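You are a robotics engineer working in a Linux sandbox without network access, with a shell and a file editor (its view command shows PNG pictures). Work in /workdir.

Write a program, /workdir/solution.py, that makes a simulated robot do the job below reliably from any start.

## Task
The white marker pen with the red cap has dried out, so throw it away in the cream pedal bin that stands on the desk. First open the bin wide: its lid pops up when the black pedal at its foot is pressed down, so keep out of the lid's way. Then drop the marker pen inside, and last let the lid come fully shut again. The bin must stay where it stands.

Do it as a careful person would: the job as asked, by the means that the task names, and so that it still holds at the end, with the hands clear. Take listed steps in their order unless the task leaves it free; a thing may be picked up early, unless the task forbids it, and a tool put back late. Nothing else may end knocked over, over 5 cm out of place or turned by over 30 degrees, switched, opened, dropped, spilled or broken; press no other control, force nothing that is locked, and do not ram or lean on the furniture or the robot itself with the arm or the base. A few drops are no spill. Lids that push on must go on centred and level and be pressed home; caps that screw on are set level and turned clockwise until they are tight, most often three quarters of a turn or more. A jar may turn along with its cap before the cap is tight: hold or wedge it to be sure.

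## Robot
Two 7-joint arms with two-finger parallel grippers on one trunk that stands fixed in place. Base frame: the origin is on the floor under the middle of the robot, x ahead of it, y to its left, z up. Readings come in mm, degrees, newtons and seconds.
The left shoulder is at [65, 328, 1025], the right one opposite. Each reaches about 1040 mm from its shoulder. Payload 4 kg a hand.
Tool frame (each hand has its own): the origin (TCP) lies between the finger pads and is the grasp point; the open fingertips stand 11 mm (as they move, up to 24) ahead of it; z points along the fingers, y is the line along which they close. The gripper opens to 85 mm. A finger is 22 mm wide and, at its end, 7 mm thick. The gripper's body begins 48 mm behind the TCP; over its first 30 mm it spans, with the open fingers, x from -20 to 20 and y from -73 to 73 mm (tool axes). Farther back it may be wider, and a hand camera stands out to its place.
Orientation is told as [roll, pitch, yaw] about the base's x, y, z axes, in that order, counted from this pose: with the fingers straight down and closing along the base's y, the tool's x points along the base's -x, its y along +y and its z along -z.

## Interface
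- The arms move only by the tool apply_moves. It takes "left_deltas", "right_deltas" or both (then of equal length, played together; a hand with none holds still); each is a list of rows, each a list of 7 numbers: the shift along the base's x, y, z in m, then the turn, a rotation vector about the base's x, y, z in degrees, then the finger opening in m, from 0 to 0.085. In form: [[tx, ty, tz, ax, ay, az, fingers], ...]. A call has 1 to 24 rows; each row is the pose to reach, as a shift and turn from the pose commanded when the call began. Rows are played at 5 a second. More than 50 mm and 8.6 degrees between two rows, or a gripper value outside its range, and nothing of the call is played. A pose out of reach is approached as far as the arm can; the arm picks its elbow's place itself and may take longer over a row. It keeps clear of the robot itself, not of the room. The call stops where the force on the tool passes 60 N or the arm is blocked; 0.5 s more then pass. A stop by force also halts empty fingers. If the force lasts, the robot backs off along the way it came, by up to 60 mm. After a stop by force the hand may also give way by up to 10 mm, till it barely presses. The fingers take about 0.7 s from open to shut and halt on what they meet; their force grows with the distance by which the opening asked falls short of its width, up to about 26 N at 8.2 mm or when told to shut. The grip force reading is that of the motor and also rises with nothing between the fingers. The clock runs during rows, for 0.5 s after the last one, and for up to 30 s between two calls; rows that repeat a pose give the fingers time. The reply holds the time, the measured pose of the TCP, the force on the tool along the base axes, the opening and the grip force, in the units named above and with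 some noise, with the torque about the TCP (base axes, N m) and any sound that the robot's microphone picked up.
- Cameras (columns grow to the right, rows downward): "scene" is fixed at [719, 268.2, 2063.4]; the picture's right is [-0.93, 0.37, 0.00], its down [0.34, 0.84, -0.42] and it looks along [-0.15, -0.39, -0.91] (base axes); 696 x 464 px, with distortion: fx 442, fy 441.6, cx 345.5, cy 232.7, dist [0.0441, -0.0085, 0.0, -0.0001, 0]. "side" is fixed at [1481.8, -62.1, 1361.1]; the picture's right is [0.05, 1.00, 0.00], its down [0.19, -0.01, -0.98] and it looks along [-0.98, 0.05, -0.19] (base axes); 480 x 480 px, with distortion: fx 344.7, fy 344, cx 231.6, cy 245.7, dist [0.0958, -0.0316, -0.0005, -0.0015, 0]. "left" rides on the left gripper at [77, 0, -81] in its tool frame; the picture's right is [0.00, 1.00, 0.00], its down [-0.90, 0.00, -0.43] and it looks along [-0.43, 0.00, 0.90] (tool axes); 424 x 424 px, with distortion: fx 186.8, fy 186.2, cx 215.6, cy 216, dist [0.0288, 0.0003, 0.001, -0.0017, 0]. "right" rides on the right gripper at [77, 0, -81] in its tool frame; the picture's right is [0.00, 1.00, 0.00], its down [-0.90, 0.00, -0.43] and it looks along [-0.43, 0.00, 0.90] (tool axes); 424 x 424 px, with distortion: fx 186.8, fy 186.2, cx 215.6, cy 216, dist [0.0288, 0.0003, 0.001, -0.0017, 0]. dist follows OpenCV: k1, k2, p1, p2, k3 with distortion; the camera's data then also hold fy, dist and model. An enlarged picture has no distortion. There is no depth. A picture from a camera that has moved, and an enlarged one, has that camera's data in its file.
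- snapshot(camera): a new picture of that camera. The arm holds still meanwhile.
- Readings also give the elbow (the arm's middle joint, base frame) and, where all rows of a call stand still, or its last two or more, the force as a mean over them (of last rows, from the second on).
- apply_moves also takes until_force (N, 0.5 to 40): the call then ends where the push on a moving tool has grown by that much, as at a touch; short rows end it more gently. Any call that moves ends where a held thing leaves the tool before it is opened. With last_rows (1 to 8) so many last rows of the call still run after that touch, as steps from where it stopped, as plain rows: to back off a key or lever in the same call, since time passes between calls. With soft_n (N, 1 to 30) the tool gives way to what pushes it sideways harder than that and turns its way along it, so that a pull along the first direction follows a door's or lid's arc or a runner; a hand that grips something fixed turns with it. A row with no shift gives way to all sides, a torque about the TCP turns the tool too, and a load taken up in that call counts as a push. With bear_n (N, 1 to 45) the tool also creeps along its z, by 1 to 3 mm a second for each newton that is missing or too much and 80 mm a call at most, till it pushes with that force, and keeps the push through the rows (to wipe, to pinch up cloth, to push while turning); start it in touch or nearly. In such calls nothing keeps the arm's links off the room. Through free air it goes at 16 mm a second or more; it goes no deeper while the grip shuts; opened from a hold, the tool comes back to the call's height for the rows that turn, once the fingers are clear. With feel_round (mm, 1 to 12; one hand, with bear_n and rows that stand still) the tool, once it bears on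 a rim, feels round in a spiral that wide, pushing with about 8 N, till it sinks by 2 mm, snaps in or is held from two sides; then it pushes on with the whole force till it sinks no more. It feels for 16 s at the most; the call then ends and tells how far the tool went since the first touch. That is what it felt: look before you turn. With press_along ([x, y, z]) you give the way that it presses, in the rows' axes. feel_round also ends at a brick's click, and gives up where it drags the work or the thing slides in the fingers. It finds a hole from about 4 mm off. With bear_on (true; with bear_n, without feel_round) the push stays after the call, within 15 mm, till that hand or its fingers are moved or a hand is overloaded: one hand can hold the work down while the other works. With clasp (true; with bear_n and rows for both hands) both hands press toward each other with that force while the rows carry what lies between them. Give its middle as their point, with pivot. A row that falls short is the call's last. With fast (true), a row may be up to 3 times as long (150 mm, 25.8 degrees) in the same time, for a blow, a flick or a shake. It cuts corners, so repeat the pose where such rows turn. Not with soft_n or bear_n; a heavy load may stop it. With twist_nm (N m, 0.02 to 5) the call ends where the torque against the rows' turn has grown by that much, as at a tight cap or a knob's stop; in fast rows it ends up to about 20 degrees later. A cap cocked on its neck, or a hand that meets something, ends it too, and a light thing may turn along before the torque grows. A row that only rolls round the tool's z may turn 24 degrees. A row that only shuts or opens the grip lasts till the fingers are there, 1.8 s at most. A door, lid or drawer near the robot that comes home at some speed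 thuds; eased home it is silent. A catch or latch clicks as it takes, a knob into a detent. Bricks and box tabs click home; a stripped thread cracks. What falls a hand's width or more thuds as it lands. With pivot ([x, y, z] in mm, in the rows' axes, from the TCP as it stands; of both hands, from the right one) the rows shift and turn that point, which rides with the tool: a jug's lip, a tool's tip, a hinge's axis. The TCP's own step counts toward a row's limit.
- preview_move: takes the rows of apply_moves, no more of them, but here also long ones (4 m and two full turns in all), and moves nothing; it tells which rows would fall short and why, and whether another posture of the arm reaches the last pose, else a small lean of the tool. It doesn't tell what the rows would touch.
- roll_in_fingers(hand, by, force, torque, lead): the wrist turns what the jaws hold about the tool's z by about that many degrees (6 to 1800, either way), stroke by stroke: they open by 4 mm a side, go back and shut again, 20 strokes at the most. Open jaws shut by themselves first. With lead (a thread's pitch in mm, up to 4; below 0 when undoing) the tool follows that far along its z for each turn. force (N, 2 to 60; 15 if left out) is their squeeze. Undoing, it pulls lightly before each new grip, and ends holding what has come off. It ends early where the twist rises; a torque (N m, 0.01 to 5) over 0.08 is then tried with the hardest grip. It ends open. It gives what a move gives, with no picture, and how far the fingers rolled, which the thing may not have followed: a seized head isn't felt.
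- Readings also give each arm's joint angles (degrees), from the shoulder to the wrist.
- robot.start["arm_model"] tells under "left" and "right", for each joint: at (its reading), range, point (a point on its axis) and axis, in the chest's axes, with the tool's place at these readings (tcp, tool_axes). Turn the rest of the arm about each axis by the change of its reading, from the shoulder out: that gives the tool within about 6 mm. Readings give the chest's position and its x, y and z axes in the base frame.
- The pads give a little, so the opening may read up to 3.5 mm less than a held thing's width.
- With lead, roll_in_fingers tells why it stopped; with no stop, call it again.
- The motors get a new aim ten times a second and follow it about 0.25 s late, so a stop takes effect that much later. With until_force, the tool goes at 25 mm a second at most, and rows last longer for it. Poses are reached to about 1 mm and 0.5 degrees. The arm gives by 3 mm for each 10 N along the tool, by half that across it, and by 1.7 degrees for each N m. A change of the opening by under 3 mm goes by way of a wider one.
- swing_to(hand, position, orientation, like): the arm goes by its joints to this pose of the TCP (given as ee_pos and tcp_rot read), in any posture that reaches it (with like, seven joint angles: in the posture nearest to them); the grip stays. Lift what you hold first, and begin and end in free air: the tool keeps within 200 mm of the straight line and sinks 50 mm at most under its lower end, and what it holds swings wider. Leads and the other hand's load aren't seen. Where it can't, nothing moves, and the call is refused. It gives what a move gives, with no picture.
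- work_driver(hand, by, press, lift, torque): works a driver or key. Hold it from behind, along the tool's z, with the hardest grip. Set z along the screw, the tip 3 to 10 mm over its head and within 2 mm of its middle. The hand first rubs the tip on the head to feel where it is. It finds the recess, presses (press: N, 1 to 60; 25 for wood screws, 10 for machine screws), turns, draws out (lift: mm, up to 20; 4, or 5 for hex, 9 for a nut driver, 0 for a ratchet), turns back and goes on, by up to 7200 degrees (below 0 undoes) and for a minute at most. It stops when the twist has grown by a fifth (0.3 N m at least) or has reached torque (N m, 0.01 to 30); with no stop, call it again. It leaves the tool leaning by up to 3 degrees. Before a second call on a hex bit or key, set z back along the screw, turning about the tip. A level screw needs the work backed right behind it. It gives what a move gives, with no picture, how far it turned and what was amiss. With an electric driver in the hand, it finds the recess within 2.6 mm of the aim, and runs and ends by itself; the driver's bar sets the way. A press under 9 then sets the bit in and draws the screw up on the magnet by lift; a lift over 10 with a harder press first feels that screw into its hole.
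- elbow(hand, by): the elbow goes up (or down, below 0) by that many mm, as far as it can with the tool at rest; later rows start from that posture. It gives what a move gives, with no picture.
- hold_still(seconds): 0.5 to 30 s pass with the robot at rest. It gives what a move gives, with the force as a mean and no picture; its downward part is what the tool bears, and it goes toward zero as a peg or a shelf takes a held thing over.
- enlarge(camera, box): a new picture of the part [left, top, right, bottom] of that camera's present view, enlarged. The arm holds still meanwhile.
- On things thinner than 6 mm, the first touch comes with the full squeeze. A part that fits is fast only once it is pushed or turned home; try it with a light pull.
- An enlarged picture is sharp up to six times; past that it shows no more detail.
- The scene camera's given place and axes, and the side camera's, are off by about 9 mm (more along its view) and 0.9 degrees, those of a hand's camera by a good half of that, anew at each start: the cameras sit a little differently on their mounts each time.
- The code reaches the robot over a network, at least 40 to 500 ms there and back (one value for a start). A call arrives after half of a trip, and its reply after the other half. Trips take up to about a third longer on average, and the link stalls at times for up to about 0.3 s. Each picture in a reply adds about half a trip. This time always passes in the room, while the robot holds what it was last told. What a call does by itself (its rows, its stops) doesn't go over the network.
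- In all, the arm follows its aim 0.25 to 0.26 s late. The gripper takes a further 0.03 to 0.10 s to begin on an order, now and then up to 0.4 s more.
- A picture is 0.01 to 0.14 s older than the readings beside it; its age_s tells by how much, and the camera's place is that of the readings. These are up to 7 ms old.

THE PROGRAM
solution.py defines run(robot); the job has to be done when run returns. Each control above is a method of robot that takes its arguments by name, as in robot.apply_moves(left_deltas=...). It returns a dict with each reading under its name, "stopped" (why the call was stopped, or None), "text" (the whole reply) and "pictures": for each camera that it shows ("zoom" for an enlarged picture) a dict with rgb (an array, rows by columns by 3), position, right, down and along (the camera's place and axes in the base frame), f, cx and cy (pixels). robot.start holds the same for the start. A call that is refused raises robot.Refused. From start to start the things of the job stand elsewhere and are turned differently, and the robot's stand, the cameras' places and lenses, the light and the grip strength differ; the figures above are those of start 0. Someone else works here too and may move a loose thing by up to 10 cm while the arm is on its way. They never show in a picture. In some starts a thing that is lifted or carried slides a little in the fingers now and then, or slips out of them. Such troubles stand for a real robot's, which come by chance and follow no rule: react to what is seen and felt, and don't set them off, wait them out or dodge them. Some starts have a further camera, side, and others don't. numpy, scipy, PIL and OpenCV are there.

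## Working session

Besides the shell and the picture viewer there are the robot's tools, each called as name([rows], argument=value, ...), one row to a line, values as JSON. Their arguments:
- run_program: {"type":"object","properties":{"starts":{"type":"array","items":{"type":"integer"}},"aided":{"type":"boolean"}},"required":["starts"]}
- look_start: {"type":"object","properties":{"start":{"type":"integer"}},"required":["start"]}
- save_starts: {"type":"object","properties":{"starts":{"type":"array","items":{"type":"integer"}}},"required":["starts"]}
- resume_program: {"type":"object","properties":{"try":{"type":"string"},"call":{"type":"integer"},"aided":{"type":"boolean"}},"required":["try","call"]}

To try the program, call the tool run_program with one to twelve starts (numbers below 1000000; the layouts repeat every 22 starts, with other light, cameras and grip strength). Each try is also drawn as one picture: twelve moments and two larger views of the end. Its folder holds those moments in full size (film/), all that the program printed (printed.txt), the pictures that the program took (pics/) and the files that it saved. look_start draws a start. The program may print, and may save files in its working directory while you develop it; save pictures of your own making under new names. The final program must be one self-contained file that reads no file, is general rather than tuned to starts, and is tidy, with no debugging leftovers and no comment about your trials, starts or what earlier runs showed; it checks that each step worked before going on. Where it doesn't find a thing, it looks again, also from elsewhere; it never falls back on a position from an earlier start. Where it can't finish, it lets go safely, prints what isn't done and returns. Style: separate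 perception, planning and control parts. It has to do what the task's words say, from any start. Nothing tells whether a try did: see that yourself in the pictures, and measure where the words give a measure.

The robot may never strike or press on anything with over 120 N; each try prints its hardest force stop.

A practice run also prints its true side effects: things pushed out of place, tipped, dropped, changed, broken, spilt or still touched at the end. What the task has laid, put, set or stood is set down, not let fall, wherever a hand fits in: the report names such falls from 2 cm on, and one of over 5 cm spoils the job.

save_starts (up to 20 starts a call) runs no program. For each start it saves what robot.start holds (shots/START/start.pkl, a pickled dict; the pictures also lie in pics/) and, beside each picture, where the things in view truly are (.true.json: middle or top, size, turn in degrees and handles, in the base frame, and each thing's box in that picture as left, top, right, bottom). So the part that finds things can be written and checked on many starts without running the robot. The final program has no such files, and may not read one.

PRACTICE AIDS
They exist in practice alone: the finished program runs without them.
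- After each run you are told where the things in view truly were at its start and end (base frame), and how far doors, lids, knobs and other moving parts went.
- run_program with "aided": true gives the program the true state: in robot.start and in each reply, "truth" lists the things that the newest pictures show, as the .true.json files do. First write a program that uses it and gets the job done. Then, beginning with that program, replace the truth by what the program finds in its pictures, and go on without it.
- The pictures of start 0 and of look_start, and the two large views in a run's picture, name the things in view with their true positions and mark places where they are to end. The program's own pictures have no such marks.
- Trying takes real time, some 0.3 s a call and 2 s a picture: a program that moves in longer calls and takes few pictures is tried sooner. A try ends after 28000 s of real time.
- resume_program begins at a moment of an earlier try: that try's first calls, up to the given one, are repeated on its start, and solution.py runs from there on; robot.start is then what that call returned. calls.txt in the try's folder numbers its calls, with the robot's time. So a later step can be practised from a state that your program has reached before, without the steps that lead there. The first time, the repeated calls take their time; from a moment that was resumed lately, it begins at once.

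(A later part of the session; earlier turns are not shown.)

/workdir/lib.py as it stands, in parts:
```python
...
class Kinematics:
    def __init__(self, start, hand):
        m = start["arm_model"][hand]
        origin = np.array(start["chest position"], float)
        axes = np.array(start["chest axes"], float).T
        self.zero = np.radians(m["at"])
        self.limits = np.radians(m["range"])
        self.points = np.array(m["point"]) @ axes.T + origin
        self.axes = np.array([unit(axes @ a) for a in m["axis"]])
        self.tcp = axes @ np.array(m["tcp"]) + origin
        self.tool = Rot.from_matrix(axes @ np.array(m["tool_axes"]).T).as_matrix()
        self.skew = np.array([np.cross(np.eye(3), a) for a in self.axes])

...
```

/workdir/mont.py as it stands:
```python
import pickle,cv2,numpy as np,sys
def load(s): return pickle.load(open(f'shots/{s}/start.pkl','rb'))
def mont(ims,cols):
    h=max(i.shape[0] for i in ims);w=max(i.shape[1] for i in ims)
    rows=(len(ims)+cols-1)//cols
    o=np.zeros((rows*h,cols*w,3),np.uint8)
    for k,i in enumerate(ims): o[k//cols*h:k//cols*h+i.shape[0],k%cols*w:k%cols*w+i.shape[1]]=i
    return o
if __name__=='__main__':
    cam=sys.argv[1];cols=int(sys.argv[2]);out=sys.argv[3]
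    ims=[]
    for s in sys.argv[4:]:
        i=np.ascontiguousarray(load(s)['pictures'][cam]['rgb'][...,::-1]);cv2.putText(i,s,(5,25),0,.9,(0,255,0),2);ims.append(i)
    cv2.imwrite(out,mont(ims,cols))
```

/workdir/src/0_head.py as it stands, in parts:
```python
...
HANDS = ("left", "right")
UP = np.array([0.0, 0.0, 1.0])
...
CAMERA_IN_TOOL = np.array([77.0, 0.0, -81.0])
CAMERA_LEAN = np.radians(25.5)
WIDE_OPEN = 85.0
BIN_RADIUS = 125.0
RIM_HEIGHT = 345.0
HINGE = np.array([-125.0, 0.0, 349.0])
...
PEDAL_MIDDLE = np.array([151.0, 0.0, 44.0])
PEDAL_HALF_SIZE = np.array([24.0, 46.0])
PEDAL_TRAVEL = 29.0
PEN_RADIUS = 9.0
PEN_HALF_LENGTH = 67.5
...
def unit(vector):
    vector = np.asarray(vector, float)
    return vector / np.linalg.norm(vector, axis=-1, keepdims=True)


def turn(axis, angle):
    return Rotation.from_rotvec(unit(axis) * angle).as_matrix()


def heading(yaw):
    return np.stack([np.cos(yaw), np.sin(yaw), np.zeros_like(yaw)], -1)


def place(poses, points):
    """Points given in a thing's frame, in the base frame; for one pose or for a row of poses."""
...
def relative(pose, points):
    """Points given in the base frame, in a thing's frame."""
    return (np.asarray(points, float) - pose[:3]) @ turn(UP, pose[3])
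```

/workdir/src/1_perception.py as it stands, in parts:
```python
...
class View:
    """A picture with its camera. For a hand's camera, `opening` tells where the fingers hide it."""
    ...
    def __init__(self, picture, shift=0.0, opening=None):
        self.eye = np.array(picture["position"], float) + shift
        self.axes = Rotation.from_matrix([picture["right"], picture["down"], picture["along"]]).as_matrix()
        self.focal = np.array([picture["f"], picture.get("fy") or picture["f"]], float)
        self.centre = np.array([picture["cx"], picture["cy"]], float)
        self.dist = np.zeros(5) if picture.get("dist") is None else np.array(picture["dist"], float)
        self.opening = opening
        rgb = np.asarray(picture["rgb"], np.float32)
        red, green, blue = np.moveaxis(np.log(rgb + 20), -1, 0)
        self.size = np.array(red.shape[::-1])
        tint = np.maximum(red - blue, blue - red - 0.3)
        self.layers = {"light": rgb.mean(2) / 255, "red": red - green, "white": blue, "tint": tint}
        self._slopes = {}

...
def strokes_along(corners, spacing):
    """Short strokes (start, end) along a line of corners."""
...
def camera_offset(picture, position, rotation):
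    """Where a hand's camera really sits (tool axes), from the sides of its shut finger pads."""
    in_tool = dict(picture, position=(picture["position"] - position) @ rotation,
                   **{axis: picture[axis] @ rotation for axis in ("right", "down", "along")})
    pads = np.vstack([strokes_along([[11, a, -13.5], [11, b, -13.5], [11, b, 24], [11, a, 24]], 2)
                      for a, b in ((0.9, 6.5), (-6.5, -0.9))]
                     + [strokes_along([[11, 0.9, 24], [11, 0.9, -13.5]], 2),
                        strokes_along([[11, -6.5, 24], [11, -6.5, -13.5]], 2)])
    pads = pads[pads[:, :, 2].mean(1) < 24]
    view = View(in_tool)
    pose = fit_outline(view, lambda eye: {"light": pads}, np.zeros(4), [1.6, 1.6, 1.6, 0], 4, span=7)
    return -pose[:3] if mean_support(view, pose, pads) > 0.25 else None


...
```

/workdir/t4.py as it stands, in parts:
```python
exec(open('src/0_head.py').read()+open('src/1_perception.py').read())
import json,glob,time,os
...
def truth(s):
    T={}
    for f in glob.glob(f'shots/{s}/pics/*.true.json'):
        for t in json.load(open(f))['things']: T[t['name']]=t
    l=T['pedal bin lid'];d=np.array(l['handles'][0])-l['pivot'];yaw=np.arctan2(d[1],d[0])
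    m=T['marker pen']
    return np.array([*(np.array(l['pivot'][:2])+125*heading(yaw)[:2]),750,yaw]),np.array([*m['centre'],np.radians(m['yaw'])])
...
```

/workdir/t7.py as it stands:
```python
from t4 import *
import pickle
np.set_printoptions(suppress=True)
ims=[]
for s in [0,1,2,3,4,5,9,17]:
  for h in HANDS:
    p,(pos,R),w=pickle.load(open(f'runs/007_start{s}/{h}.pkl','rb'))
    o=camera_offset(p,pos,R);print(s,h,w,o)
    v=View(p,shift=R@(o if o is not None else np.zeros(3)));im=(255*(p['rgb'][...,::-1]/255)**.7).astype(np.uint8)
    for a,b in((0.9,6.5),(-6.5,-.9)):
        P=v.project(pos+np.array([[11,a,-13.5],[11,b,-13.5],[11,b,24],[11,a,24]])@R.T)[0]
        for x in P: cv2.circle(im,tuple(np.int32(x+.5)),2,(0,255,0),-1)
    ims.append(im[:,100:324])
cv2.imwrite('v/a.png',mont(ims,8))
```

```bash
cd /workdir; python3 - <<'E'
p='src/1_perception.py';s=open(p).read()
a=s.index('    pads = np.vstack([strokes_along([[11, a');b=s.index('    view = View(in_tool)')
s=s[:a]+'''    edges = ([[0.8, 24], [0.8, -10.3], [5.8, -10.3], [5.8, 16]], [[-5.8, 24], [5.8, 24]],
             [[-5.8, 16], [-5.8, -10.3], [-0.8, -10.3], [-0.8, 24]])
    pads = np.vstack([strokes_along([[11, y, z] for y, z in edge], 1.5) for edge in edges])
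'''+s[b:]
s=s.replace("[1.6, 1.6, 1.6, 0], 4, span=7)","[1.6, 1.6, 2.4, 0], 4, span=9)")
s=s.replace('''        self.layers = {"light": rgb.mean(2) / 255, "red": red - green, "white": blue, "tint": tint}''','''        self.layers = {"light": rgb.mean(2) / 255, "red": red - np.maximum(green, blue), "white": blue,
                       "tint": tint}''')
open(p,'w').write(s)
E
python3 t6.py | head -9; python3 t7.py | tr '\n' ' '
cat > src/2_planning.py <<'E'
# --------------------------------------------------------------------------------------------------
# Planning
# --------------------------------------------------------------------------------------------------

GRASP_OPENING = 32.0
FINGERTIP = 23.5
SWING_GAP = 28.0
LINE_GAP = 4.0
LID_SHUT, LID_OPEN, LID_MOVING = np.radians([[0, 0], [62, 94], [0, 94]])
JOINT_WEIGHTS = np.array([1.0, 1.0, 0.8, 0.7, 0.5, 0.5, 0.3])

# Balls that cover the arm: from joint, to joint, share of the way, radius.
ARM_BALLS = np.array([[0, 1, -0.7, 50], [0, 1, 0.1, 52], [1, 3, 0, 72], [1, 3, 0.2, 62], [1, 3, 0.4, 52],
                      [1, 3, 0.6, 52], [1, 3, 0.8, 62], [3, 5, 0, 72], [3, 5, 0.25, 58], [3, 5, 0.5, 46],
                      [3, 5, 0.75, 52], [3, 5, 1, 64], [5, 6, 0.4, 50], [5, 6, 0.8, 48]])
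UPPER_ARM, WRIST = 6, 11
# Balls that cover the hand, in tool axes: x, y, z, radius, share of the fingers' travel.
HAND_BALLS = np.array([[0, 0, -130, 46, 0], [0, 0, -92, 42, 0], [80, 0, -92, 32, 0], [48, 0, -115, 24, 0],
                       [58, 26, -158, 28, 0], [58, -26, -158, 28, 0], [-38, 0, -105, 28, 0],
                       [0, 42, -74, 24, 0.2], [0, -42, -74, 24, -0.2], [0, 22, -42, 22, 0.7],
                       [0, -22, -42, 22, -0.7], [0, 6, -12, 14, 1], [0, -6, -12, 14, -1],
                       [0, 1, 13, 13, 1], [0, -1, 13, 13, -1]])
# Balls that cover the robot's mast and head.
MAST_BALLS = np.array([[-50, 0, z, 45] for z in range(780, 1500, 60)] + [[-25, y, 1540, 90] for y in (-35, 35)])


class Arm:
    """The kinematics of one arm, for many postures at once."""

    def __init__(self, start, hand):
        model = start["arm_model"][hand]
        origin, chest = np.array(start["chest position"]), np.array(start["chest axes"]).T
        self.hand = hand
        self.home = np.radians(model["at"])
        self.low, self.high = np.radians(model["range"]).T
        self.points = np.array(model["point"]) @ chest.T + origin
        self.axes = unit(np.array(model["axis"]) @ chest.T)
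        self.tcp = chest @ model["tcp"] + origin
        self.tool = Rotation.from_matrix(chest @ np.array(model["tool_axes"]).T).as_matrix()

    def forward(self, postures):
        """The tool's position and rotation, and a point on and the direction of each joint's axis."""
        angles = (np.atleast_2d(postures) - self.home)[..., None, None]
        rotation, shift = np.tile(np.eye(3), (len(angles), 1, 1)), 0.0
        points, axes = [], []
        for point, axis, angle in zip(self.points, self.axes, angles.swapaxes(0, 1)):
            points.append(rotation @ point + shift)
            axes.append(rotation @ axis)
            skew = np.cross(np.eye(3), axis)
            rotation = rotation @ (np.eye(3) + np.sin(angle) * skew + (1 - np.cos(angle)) * (skew @ skew))
            shift = points[-1] - rotation @ point
        return rotation @ self.tcp + shift, rotation @ self.tool, np.stack(points, 1), np.stack(axes, 1)

    def pose(self, posture):
        position, rotation, _, _ = self.forward(posture)
        return position[0], rotation[0]

    def solve(self, positions, rotations, postures, rounds):
        """Postures near the given ones that put the tool at the poses, and which of them do."""
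        for _ in range(rounds):
            position, rotation, points, axes = self.forward(postures)
            error = np.hstack([(positions - position) / 300,
                               Rotation.from_matrix(rotations @ rotation.swapaxes(1, 2)).as_rotvec()])
            jacobian = np.concatenate([np.cross(axes, position[:, None] - points) / 300, axes], 2)
            gram = jacobian.swapaxes(1, 2) @ jacobian + 0.002 * np.eye(6)
            step = (jacobian @ np.linalg.solve(gram, error[..., None]))[..., 0]
            step /= np.maximum(1, np.abs(step).max(1, keepdims=True) / 0.4)
            postures = np.clip(postures + step, self.low + 0.1, self.high - 0.1)
        return postures, np.linalg.norm(error, axis=1) < 0.004

    def balls(self, postures, opening, load=None):
        """Centres and radii of balls that cover the arm, the hand and its load (points in tool axes)."""
        position, rotation, points, _ = self.forward(postures)
        first, second = points[:, ARM_BALLS[:, 0].astype(int)], points[:, ARM_BALLS[:, 1].astype(int)]
        in_tool = HAND_BALLS[:, :3] + np.outer(HAND_BALLS[:, 4], [0, opening / 2, 0])
        radii = np.append(ARM_BALLS[:, 3], HAND_BALLS[:, 3])
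        if load is not None:
            in_tool, radii = np.vstack([in_tool, load]), np.append(radii, [PEN_RADIUS + 5] * len(load))
        return np.concatenate([first + (second - first) * ARM_BALLS[:, 2:3],
                               position[:, None] + in_tool @ rotation.swapaxes(1, 2)], 1), radii

    def strain(self, postures):
        """Grows near the joints' ends, and with a stretched or low elbow."""
        slack = np.minimum(postures - self.low, self.high - postures)
        elbow_height = self.forward(postures)[2][:, 3, 2] - self.points[1, 2]
        return (1.5 * np.clip(1 - slack / 0.45, 0, 1) ** 2).sum(1) + np.clip(0.6 - elbow_height / 250, 0, 3)


@dataclass(frozen=True)
class Room:
    """What a moving arm has to keep clear of."""
    bin_pose: np.ndarray
    opening: float                  # of the moving hand
    load: np.ndarray = None         # points of what that hand holds, in tool axes
    lid: np.ndarray = None          # the range of angles that the lid may have; shut if None
    other_arm: tuple = None         # centres and radii of its balls
    free_spots: tuple = ()          # places on the desk that are known to be free of clutter
    doubt: float = 0.0              # how far the bin may be from where it is thought to be
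    avoid_pedal: bool = True

    def gaps(self, arm, postures):
        """For each posture and each ball of the arm, the distance to the nearest obstacle."""
        centres, radii = arm.balls(postures, self.opening, self.load)
        gaps = np.minimum(self._to_bin(relative(self.bin_pose, centres)) - self.doubt,
                          self._over_desk(centres, radii)) - radii
        gaps = np.minimum(gaps, self._to_balls(centres, MAST_BALLS[:, :3], MAST_BALLS[:, 3]) - radii)
        if self.other_arm is not None:
            gaps = np.minimum(gaps, self._to_balls(centres, *self.other_arm) - radii - 25)
        own = self._to_balls(centres[:, WRIST:], centres[:, :UPPER_ARM], radii[:UPPER_ARM]) - radii[WRIST:]
        gaps[:, WRIST:] = np.minimum(gaps[:, WRIST:], own)
        gaps = np.minimum(gaps, np.minimum(centres[..., 0] + 330, 1750 - centres[..., 2]) - radii)
        return gaps[:, 3:]

    @staticmethod
    def _to_balls(points, centres, radii):
        squares = ((points ** 2).sum(-1)[..., None] + (centres ** 2).sum(-1)[..., None, :]
                   - 2 * points @ centres.swapaxes(-1, -2))
        return (np.sqrt(np.maximum(squares, 0)) - radii).min(-1)

    def _over_desk(self, centres, radii):
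        """Clutter may stand anywhere but near the free spots, where fingers and pen may touch down."""
        away = np.full(centres.shape[:2], 1e3)
        for spot in self.free_spots:
            away = np.minimum(away, np.linalg.norm(centres[..., :2] - spot[:2], axis=-1))
        slim = radii < 15
        clutter = np.clip(0.5 * (away - np.where(slim, 150, 45)), np.where(slim, -35, 0), 110)
        return centres[..., 2] - self.bin_pose[2] - clutter

    def _to_bin(self, points):
        def distance(*beyond):
            beyond = np.array(beyond)
            return np.linalg.norm(np.maximum(beyond, 0), axis=0) + np.minimum(beyond.max(0), 0)

        x, y, z = np.moveaxis(points, -1, 0)
        radius = np.hypot(x, y)
        lid = LID_SHUT if self.lid is None else self.lid
        depth = 70 if lid[0] > 0 else 0
        parts = [distance(np.abs(radius - BIN_RADIUS + 4) - 4, z - RIM_HEIGHT),
                 distance(radius - BIN_RADIUS, z - RIM_HEIGHT + depth)]
        if self.avoid_pedal:
            parts.append(distance(np.abs(x - PEDAL_MIDDLE[0]) - PEDAL_HALF_SIZE[0],
                                  np.abs(y) - PEDAL_HALF_SIZE[1], z - PEDAL_MIDDLE[2]))
        x, z = x - HINGE[0], z - HINGE[2]
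        angle = np.clip(np.arctan2(z, x), *lid)
        along, over = x * np.cos(angle) + z * np.sin(angle), z * np.cos(angle) - x * np.sin(angle)
        parts.append(distance(np.hypot(along - BIN_RADIUS, y) - BIN_RADIUS - 2, np.abs(over - 15) - 17))
        parts.append(distance(np.abs(along - 255) - 18, np.abs(y) - 38, np.abs(over - 3) - 4))
        return np.min(parts, 0)


@dataclass
class Option:
    """A way to do a step: the arm swings to the first pose and goes on through the others in lines."""
    poses: list
    cost: float = 0.0
    postures: np.ndarray = None


def travel(first, second):
    return (np.abs(first - second) * JOINT_WEIGHTS).sum(-1)


def crowding(gaps):
    return np.exp(-np.clip(gaps, 0, None) / 20).sum(-1)


def rank_options(arm, now, options, room, line_room=None, then=None):
    """The options that the arm can follow clear of the room, best first, each with its postures."""
    rng = np.random.default_rng(0)
    seeds = np.vstack([now, now + rng.normal(0, 0.45, (9, 7)), rng.uniform(arm.low, arm.high, (14, 7))])
    seeds[10:, 3] = 1.4
    index = np.repeat(np.arange(len(options)), len(seeds))
    track = np.tile(seeds, (len(options), 1))[:, None]
    cost = np.array([option.cost for option in options])[index]
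    positions, rotations = (np.array([[pose[k] for pose in option.poses] for option in options]) for k in (0, 1))
    last = positions.shape[1] - 1
    for k in range(last, -1, -1):
        if not len(index):
            return []
        found, good = arm.solve(positions[index, k], rotations[index, k], track[:, 0], 36 if k == last else 14)
        gaps = (line_room if k and line_room else room).gaps(arm, found)
        good &= gaps.min(1) > (LINE_GAP if k else SWING_GAP)
        if k < last:
            good &= np.abs(found - track[:, 0]).max(1) < 0.9
            good &= (line_room or room).gaps(arm, (found + track[:, 0]) / 2).min(1) > LINE_GAP
        cost = cost + (arm.strain(found) + crowding(gaps)) * 1.5 / (last + 1)
        track = np.concatenate([found[:, None], track], 1) if k < last else found[:, None]
        index, track, cost = index[good], track[good], cost[good]
    cost = cost + 0.25 * travel(track[:, 0], now) + (0 if then is None else 0.2 * travel(track[:, -1], then))
    return [Option(options[index[i]].poses, cost[i], track[i]) for i in np.argsort(cost)[:40]]


def plan_path(arm, start, goal, room):
    """Postures between which the arm can go by its joints, clear of the room; or None."""
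    rng = np.random.default_rng(0)
    ends = np.array([start, goal])
    needed = np.minimum(SWING_GAP - 3, room.gaps(arm, ends).min(0) - 2)
    lowest = arm.forward(ends)[0][:, 2].min() - 20
    shares = np.linspace(0, 1, int(np.clip(travel(start, goal) * 4, 5, 22)))[:, None]

    def rate(vias):
        corners = np.concatenate([np.tile(start, (len(vias), 1, 1)), vias, np.tile(goal, (len(vias), 1, 1))], 1)
        postures = (corners[:, :-1, None] + np.diff(corners, axis=1)[:, :, None] * shares).reshape(-1, 7)
        tool = arm.forward(postures)[0].reshape(len(vias), -1, 3)
        gaps = room.gaps(arm, postures)
        fault = np.maximum(needed - gaps, 0).max(1).reshape(len(vias), -1) + np.maximum(lowest - tool[..., 2], 0)
        length = (np.linalg.norm(np.diff(corners, axis=1) * JOINT_WEIGHTS, axis=2).sum(1)
                  + np.linalg.norm(np.diff(tool, axis=1), axis=2).sum(1) / 200)
        return length + (fault.max(1) > 0) * 5 + 0.3 * fault.mean(1), fault.max(1) == 0

    best = np.linspace(start, goal, 4)[1:3]
    if rate(best[None])[1][0]:
        return [goal]
    for spread in (0.7, 0.5, 0.4, 0.3, 0.3, 0.2, 0.2, 0.12, 0.08):
        noise = rng.normal(0, 1, (48, 1, 7)) + 0.6 * rng.normal(0, 1, (48, 2, 7))
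        vias = np.clip(best + noise * np.linspace(0, spread, 48)[:, None, None], arm.low + 0.1, arm.high - 0.1)
        cost, clear = rate(vias)
        best, found = vias[cost.argmin()], clear[cost.argmin()]
    return [*best, goal] if found else None


def pointing(bearing, dip, roll=0.0):
    """The tool's rotation with the wrist at that bearing from the fingers, which dip below the level."""
    z = -heading(bearing) * np.cos(dip) - UP * np.sin(dip)
    x = -heading(bearing) * np.sin(dip) + UP * np.cos(dip)
    return turn(z, roll) @ np.column_stack([x, np.cross(z, x), z])


def camera_pose(eye, target, roll=0.0):
    """The tool's pose with which its camera looks from the eye at the target."""
    back = unit(eye - target)
    rotation = pointing(np.arctan2(back[1], back[0]), np.arcsin(back[2]) - CAMERA_LEAN)
    rotation = turn(back, roll) @ rotation
    return eye - rotation @ CAMERA_IN_TOOL, rotation


def lowest_corner(rotation, opening):
    """The way from the TCP to the middle of the fingertips' lowest edge or corner."""
    corners = np.array([[x, y, FINGERTIP] for x in (-11, 11) for y in (-opening / 2 - 6, opening / 2 + 6)])
    corners = corners @ rotation.T
    return corners[corners[:, 2] < corners[:, 2].min() + 0.5].mean(0)


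def bin_view_options(bin_pose, bearings):
    """Poses from which a hand's camera sees all of the bin, at these bearings from its pedal."""
    target = place(bin_pose, [40, 0, 130])
    return [Option([camera_pose(place(bin_pose, distance * heading(bearing) + height * UP), target, roll)],
                   abs(abs(bearing) - 1.05) + abs(roll) + abs(distance - 350) / 200 + abs(height - 480) / 200)
            for bearing in bearings for distance in (300, 350, 420) for height in (480, 560)
            for roll in (-0.5, 0, 0.5)]


def desk_view_options(spot):
    """Poses from which a hand's camera looks at a spot on the desk from well above."""
    return [Option([camera_pose(spot + 380 * (np.cos(dip) * heading(bearing) + np.sin(dip) * UP), spot)], -dip)
            for bearing in np.radians(np.arange(0, 360, 30)) for dip in np.radians([50, 70, 88])]


def grasp_poses(pen_pose, rotation, along):
    """Over the pen for a look, just over it, and round it with the fingertips near the desk."""
    grasp = place(pen_pose, [along, 0, 0])
    grasp[2] += 1.5 - PEN_RADIUS - lowest_corner(rotation, GRASP_OPENING)[2]
    grasp -= rotation[:, 2] * (pen_pose[2] - grasp[2]) / rotation[2, 2] * [1, 1, 0] * 0.8
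    return [(grasp + 70 * UP - 45 * rotation[:, 2], rotation), (grasp + 32 * UP, rotation), (grasp, rotation)]


def grasp_options(pen_pose):
    """Grasps across the pen's barrel, from straight above or leaning."""
    options = []
    for flip, lean, roll, along in itertools.product((0, np.pi), np.radians([-15, 0, 15, 30, 45]),
                                                     np.radians([0, -14, 14]), (0, -35, 40)):
        bearing = pen_pose[3] + flip
        rotation = turn(heading(bearing), roll) @ pointing(bearing, np.pi / 2 - lean)
        camera_far_side = max(0.0, rotation[:2, 0] @ unit(pen_pose[:2]))
        cost = 1.5 * lean ** 2 + 8 * abs(roll) + abs(along) / 25 + 0.4 * camera_far_side
        options.append(Option(grasp_poses(pen_pose, rotation, along), cost))
    return options


def press_poses(bin_pose, rotation):
    """Over the pedal for a look, with the fingertips on it, and with the pedal down."""
    touch = place(bin_pose, PEDAL_MIDDLE + [3, 0, 0]) - lowest_corner(rotation, 0)
    over = touch + 65 * UP + 30 * heading(bin_pose[3]) - 40 * rotation[:, 2]
    return [(over, rotation), (touch, rotation), (touch - PEDAL_TRAVEL * UP, rotation)]


def press_options(bin_pose):
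    """Ways to press the pedal with shut fingers that lean away from the bin."""
    return [Option(press_poses(bin_pose, pointing(bin_pose[3] + bearing, dip, roll)),
                   2 * abs(dip - 0.75) + 0.6 * abs(roll))
            for bearing in np.radians(np.arange(-90, 91, 15)) for dip in np.radians([28, 36, 44, 52])
            for roll in np.radians([-25, 0, 25])]


def drop_options(bin_pose):
    """Ways into the bin's mouth: from outside the lid's sweep, over the rim, and down to it."""
    options = []
    for bearing, dip, height in itertools.product(np.radians(np.arange(-120, 121, 15)),
                                                  np.radians([10, 25, 40, 55]), (0, 45)):
        rotation = pointing(bin_pose[3] + bearing, dip)
        mouth = np.array([22, 0, RIM_HEIGHT + height])
        outside = heading(bearing) * 215 + [25, 0, RIM_HEIGHT + 105]
        way = place(bin_pose, [outside, [40, 0, RIM_HEIGHT + 90], mouth])
        options.append(Option([(point, rotation) for point in way], abs(dip - 0.75) + height / 45))
    return options


def waiting_options(bin_pose, pose):
    """Places over the desk where the pen can wait while the other hand goes to the pedal."""
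    rotations = [pose[1]] + [pointing(bin_pose[3] + bearing, dip)
                             for bearing in np.radians([-90, -45, 0, 45, 90]) for dip in np.radians([45, 75])]
    options = [Option([(pose[0] + 70 * UP, pose[1])])]
    for ahead, height, rotation in itertools.product((300, 380, 460), (190, 300, 450), rotations):
        options.append(Option([(place(bin_pose, [ahead, 0, height]), rotation)], (height - 190) / 200))
    return options


def pen_points(pen_pose, hand_pose):
    """Points along the pen, in the axes of the tool that takes it at this pose."""
    points = place(pen_pose, np.outer(np.linspace(-1, 1, 5), [PEN_HALF_LENGTH - 5, 0, 0]))
    return (points - hand_pose[0]) @ hand_pose[1]


def joined(arm, postures, opening):
    """The balls of an arm in several postures, as one obstacle."""
    centres, radii = arm.balls(postures, opening)
    return centres.reshape(-1, 3), np.tile(radii, len(centres))


def plan_press_and_drop(presser, carrier, postures, bin_pose, load):
    """A press and a drop that leave each other room, or None."""
    room = Room(bin_pose, 0.0, lid=LID_MOVING, free_spots=(place(bin_pose, PEDAL_MIDDLE),), avoid_pedal=False)
    for press in rank_options(presser, postures[presser.hand], press_options(bin_pose), room)[::8]:
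        room = Room(bin_pose, WIDE_OPEN, load, LID_MOVING, joined(presser, press.postures[-1], 0.0))
        drops = rank_options(carrier, postures[carrier.hand], drop_options(bin_pose), room,
                             replace(room, lid=LID_OPEN))
        if drops:
            return press, drops[0]
    return None


def choose_roles(arms, postures, bin_pose, pen_pose):
    """Which arm carries the pen and which presses the pedal; None if neither way works."""
    room = Room(bin_pose, GRASP_OPENING, free_spots=(pen_pose,))
    choices = []
    for carrier, presser in itertools.permutations(arms.values()):
        grasps = rank_options(carrier, postures[carrier.hand], grasp_options(pen_pose), room)
        plan = grasps and plan_press_and_drop(presser, carrier, postures, bin_pose,
                                              pen_points(pen_pose, grasps[0].poses[-1]))
        if plan:
            choices.append((grasps[0].cost + plan[0].cost + plan[1].cost, carrier.hand, presser.hand))
    return min(choices)[1:] if choices else None


E
cat > t9.py <<'E'
from t4 import *
exec(open('src/2_planning.py').read())
np.set_printoptions(suppress=True,precision=0)
def desc(o,B):
    R=o.poses[0][1];z=R[:,2]
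    return 'c%.1f bear %.0f dip %.0f rolly %.0f q%s'%(o.cost,(np.degrees(np.arctan2(-z[1],-z[0])-B[3])+180)%360-180,np.degrees(np.arcsin(-z[2])),np.degrees(np.arcsin(R[2,1])),np.degrees(o.postures[-1]))
if __name__=='__main__':
  for s in [0,1,2,10,12,14,17,18,21]:
    st=load(s);B,P=truth(s);arms={h:Arm(st,h) for h in HANDS};Q={h:a.home for h,a in arms.items()};t=time.time()
    room=Room(B,GRASP_OPENING,free_spots=(P,))
    for c,p in itertools.permutations(arms.values()):
        g=rank_options(c,Q[c.hand],grasp_options(P),room)
        if not g: print(s,c.hand,'no grasp');continue
        pl=plan_press_and_drop(p,c,Q,B,pen_points(P,g[0].poses[-1]))
        print(s,c.hand,desc(g[0],B),'%.1fs'%(time.time()-t))
        if pl: print('    press',desc(pl[0],B),'\n    drop',desc(pl[1],B))
E
python3 t9.py
```

```text
scene [0.47 0.55 0.57 0.58 0.59 0.61 0.62 0.64 0.66 0.67 0.68 0.7  0.72 0.72
 0.73 0.73 0.74 0.74 0.74 0.75 0.75 0.75 0.75 0.76 0.76 0.77 0.77 0.77
 0.79 0.79 0.8  0.8  0.8  0.8  0.81 0.81 0.81 0.82 0.82 0.82] [0.14 0.14 0.17 0.22 0.24 0.27 0.28 0.29] [12 17 28]
side [0.47 0.55 0.56 0.56 0.59 0.62 0.63 0.63 0.63 0.63 0.64 0.66 0.66 0.68
 0.68 0.68 0.68 0.69 0.7  0.7  0.7  0.71 0.71 0.71 0.71 0.72 0.72 0.73
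 0.74 0.75 0.75 0.76 0.78 0.79 0.79 0.8  0.8  0.8  0.81 0.83] [0.   0.   0.   0.   0.   0.02 0.02 0.03] [16 32 30]
left [0.   0.   0.   0.   0.   0.   0.   0.   0.   0.   0.   0.03 0.12 0.24
 0.36 0.51 0.51 0.52 0.57 0.64 0.68 0.71 0.71 0.71 0.72 0.72 0.73 0.73
 0.73 0.75 0.75 0.75 0.76 0.76 0.76 0.77 0.77 0.77 0.78 0.79] [0.16 0.16 0.16 0.17 0.19 0.19 0.2  0.2 ] [13  4 14]
0 left 0.0 [ 2.   4.6 11.1] 0 right 0.0 [-7.6 -0.   0.9] 1 left 0.3 [-8.8 -4.8  9.9] 1 right 0.0 [  6.    4.6 -12.6] 2 left 0.0 [ 8.4 -2.6 -6. ] 2 right 0.1 [-1.2 -1.6  2.7] 3 left 0.0 [11.6 -2.6 -9.6] 3 right 0.3 [ 0.6  4.8 -7.2] 4 left 0.0 [-2.8 -1.4 -1.8] 4 right 0.0 [ 0.4  0.2 -2.7] 5 left 0.0 [ 2.4 -0.   6.6] 5 right 0.2 [ 0.4 -3.6 -2.1] 9 left 0.3 [ 6.8 -4.2 -6.3] 9 right 0.0 [0.8 2.  0.6] 17 left 0.1 [ 3.6 -0.  -2.4] 17 right 0.0 [ -1.2  -3.6 -10.8] 0 left c2.6 bear -5 dip 75 rolly 0 q[ 23.  74.  52.  40. -65.  84. 105.] 3.4s
    press c5.8 bear 60 dip 44 rolly 0 q[  45.   69.  -14.   55.   67.   66. -114.] 
    drop c3.1 bear 30 dip 40 rolly -0 q[ 47.  39.  51.  66. -75.  65.  70.]
0 right no grasp
1 left c2.1 bear -7 dip 75 rolly 0 q[-156.  -70. -122.   59.  -69.   84.  -56.] 3.3s
    press c5.1 bear 60 dip 44 rolly 0 q[-112.  -74. -140.   51.   10.   56.  -92.] 
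    drop c2.8 bear 30 dip 40 rolly -0 q[-13.  34. -57.  78.   5.  36.  31.]
1 right no grasp
2 left c2.2 bear 131 dip 90 rolly 0 q[-151.  -72. -118.   55.  -59.   79.  -22.] 4.4s
    press c5.4 bear 60 dip 44 rolly 0 q[-120.  -78. -144.   39.   13.   61.  -89.] 
    drop c2.9 bear 45 dip 40 rolly -0 q[-132.  -32. -130.   75.  -67.   52.   62.]
2 right c4.5 bear 108 dip 57 rolly 14 q[-122.  -75. -133.   44.  -40.   42.   14.] 11.9s
    press c4.7 bear 15 dip 44 rolly -18 q[-31.  85. -76.  80.  50.  39.  71.] 
    drop c4.3 bear 60 dip 25 rolly -0 q[ 52.  41.   4.  62.  65.  73. -97.]
10 left c3.0 bear -9 dip 75 rolly 0 q[  2.  76. -21.  26.   5.  79. -93.] 4.7s
    press c4.0 bear 45 dip 44 rolly 0 q[-115.  -72. -137.   62.    7.   52.  -94.] 
    drop c3.0 bear 15 dip 40 rolly 0 q[  6.  45. -49.  54.   5.  49.  37.]
10 right no grasp
12 left c1.9 bear 138 dip 75 rolly 0 q[-152.  -72. -114.   65.  -58.   64.  -20.] 5.8s
    press c5.4 bear 60 dip 44 rolly 0 q[-120.  -77. -144.   39.   13.   61.  -89.] 
    drop c3.0 bear 45 dip 40 rolly -0 q[-132.  -32. -130.   75.  -67.   52.   62.]
12 right c4.4 bear 138 dip 45 rolly -0 q[-131.  -84. -139.   23.  -60.   36.   25.] 16.8s
    press c4.6 bear 15 dip 44 rolly -18 q[-31.  85. -76.  80.  50.  39.  71.] 
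    drop c4.3 bear 60 dip 25 rolly -0 q[ 52.  41.   4.  63.  65.  73. -97.]
14 left c1.6 bear -28 dip 90 rolly 0 q[ 30.  63.  49.  70. -47.  67. 142.] 4.9s
    press c4.5 bear 30 dip 44 rolly 0 q[  45.   71.   -6.   50.   47.   85. -128.] 
    drop c3.8 bear 0 dip 40 rolly 0 q[ 11.  56. -63.  36.  10.  71.  53.]
14 right c2.7 bear 152 dip 60 rolly 0 q[ 55.  73.  47.  49. -71.  51.  50.] 10.8s
    press c4.0 bear 15 dip 44 rolly 0 q[165. -70. 126.  90.  19.  17.  58.] 
    drop c3.6 bear 60 dip 40 rolly 0 q[ 47.  20.  10.  85.  49.  65. -89.]
17 left c2.5 bear 90 dip 60 rolly 0 q[ 62.  69.  45.  60. -65.  41.  37.] 11.2s
17 right c1.6 bear 90 dip 90 rolly 0 q[  5.  54.  -9.  74.   9.  53. -61.] 16.3s
    press c4.9 bear 45 dip 44 rolly 0 q[ 59.  81.  42.  32. -89.  53.  73.] 
    drop c3.1 bear 45 dip 40 rolly 0 q[-126.  -21. -109.   98.   32.   65.  -88.]
18 left c1.5 bear 11 dip 75 rolly 0 q[147. -66. 122.  80.  47.  54.  44.] 4.1s
    press c6.5 bear 60 dip 36 rolly 20 q[ 59.  80. -14.  35.  71.  75. -85.] 
    drop c2.6 bear 30 dip 40 rolly -0 q[144. -40.  99.  86.  31.  38.  11.]
18 right no grasp
21 left c2.8 bear 4 dip 60 rolly 0 q[ 27.  72.  57.  62. -85.  84. 116.] 5.0s
    press c5.0 bear 45 dip 44 rolly 0 q[  50.   74.  -12.   44.   58.   81. -118.] 
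    drop c3.3 bear 15 dip 25 rolly 0 q[157. -61.  88.  81.  36.  35.  28.]
21 right no grasp
```

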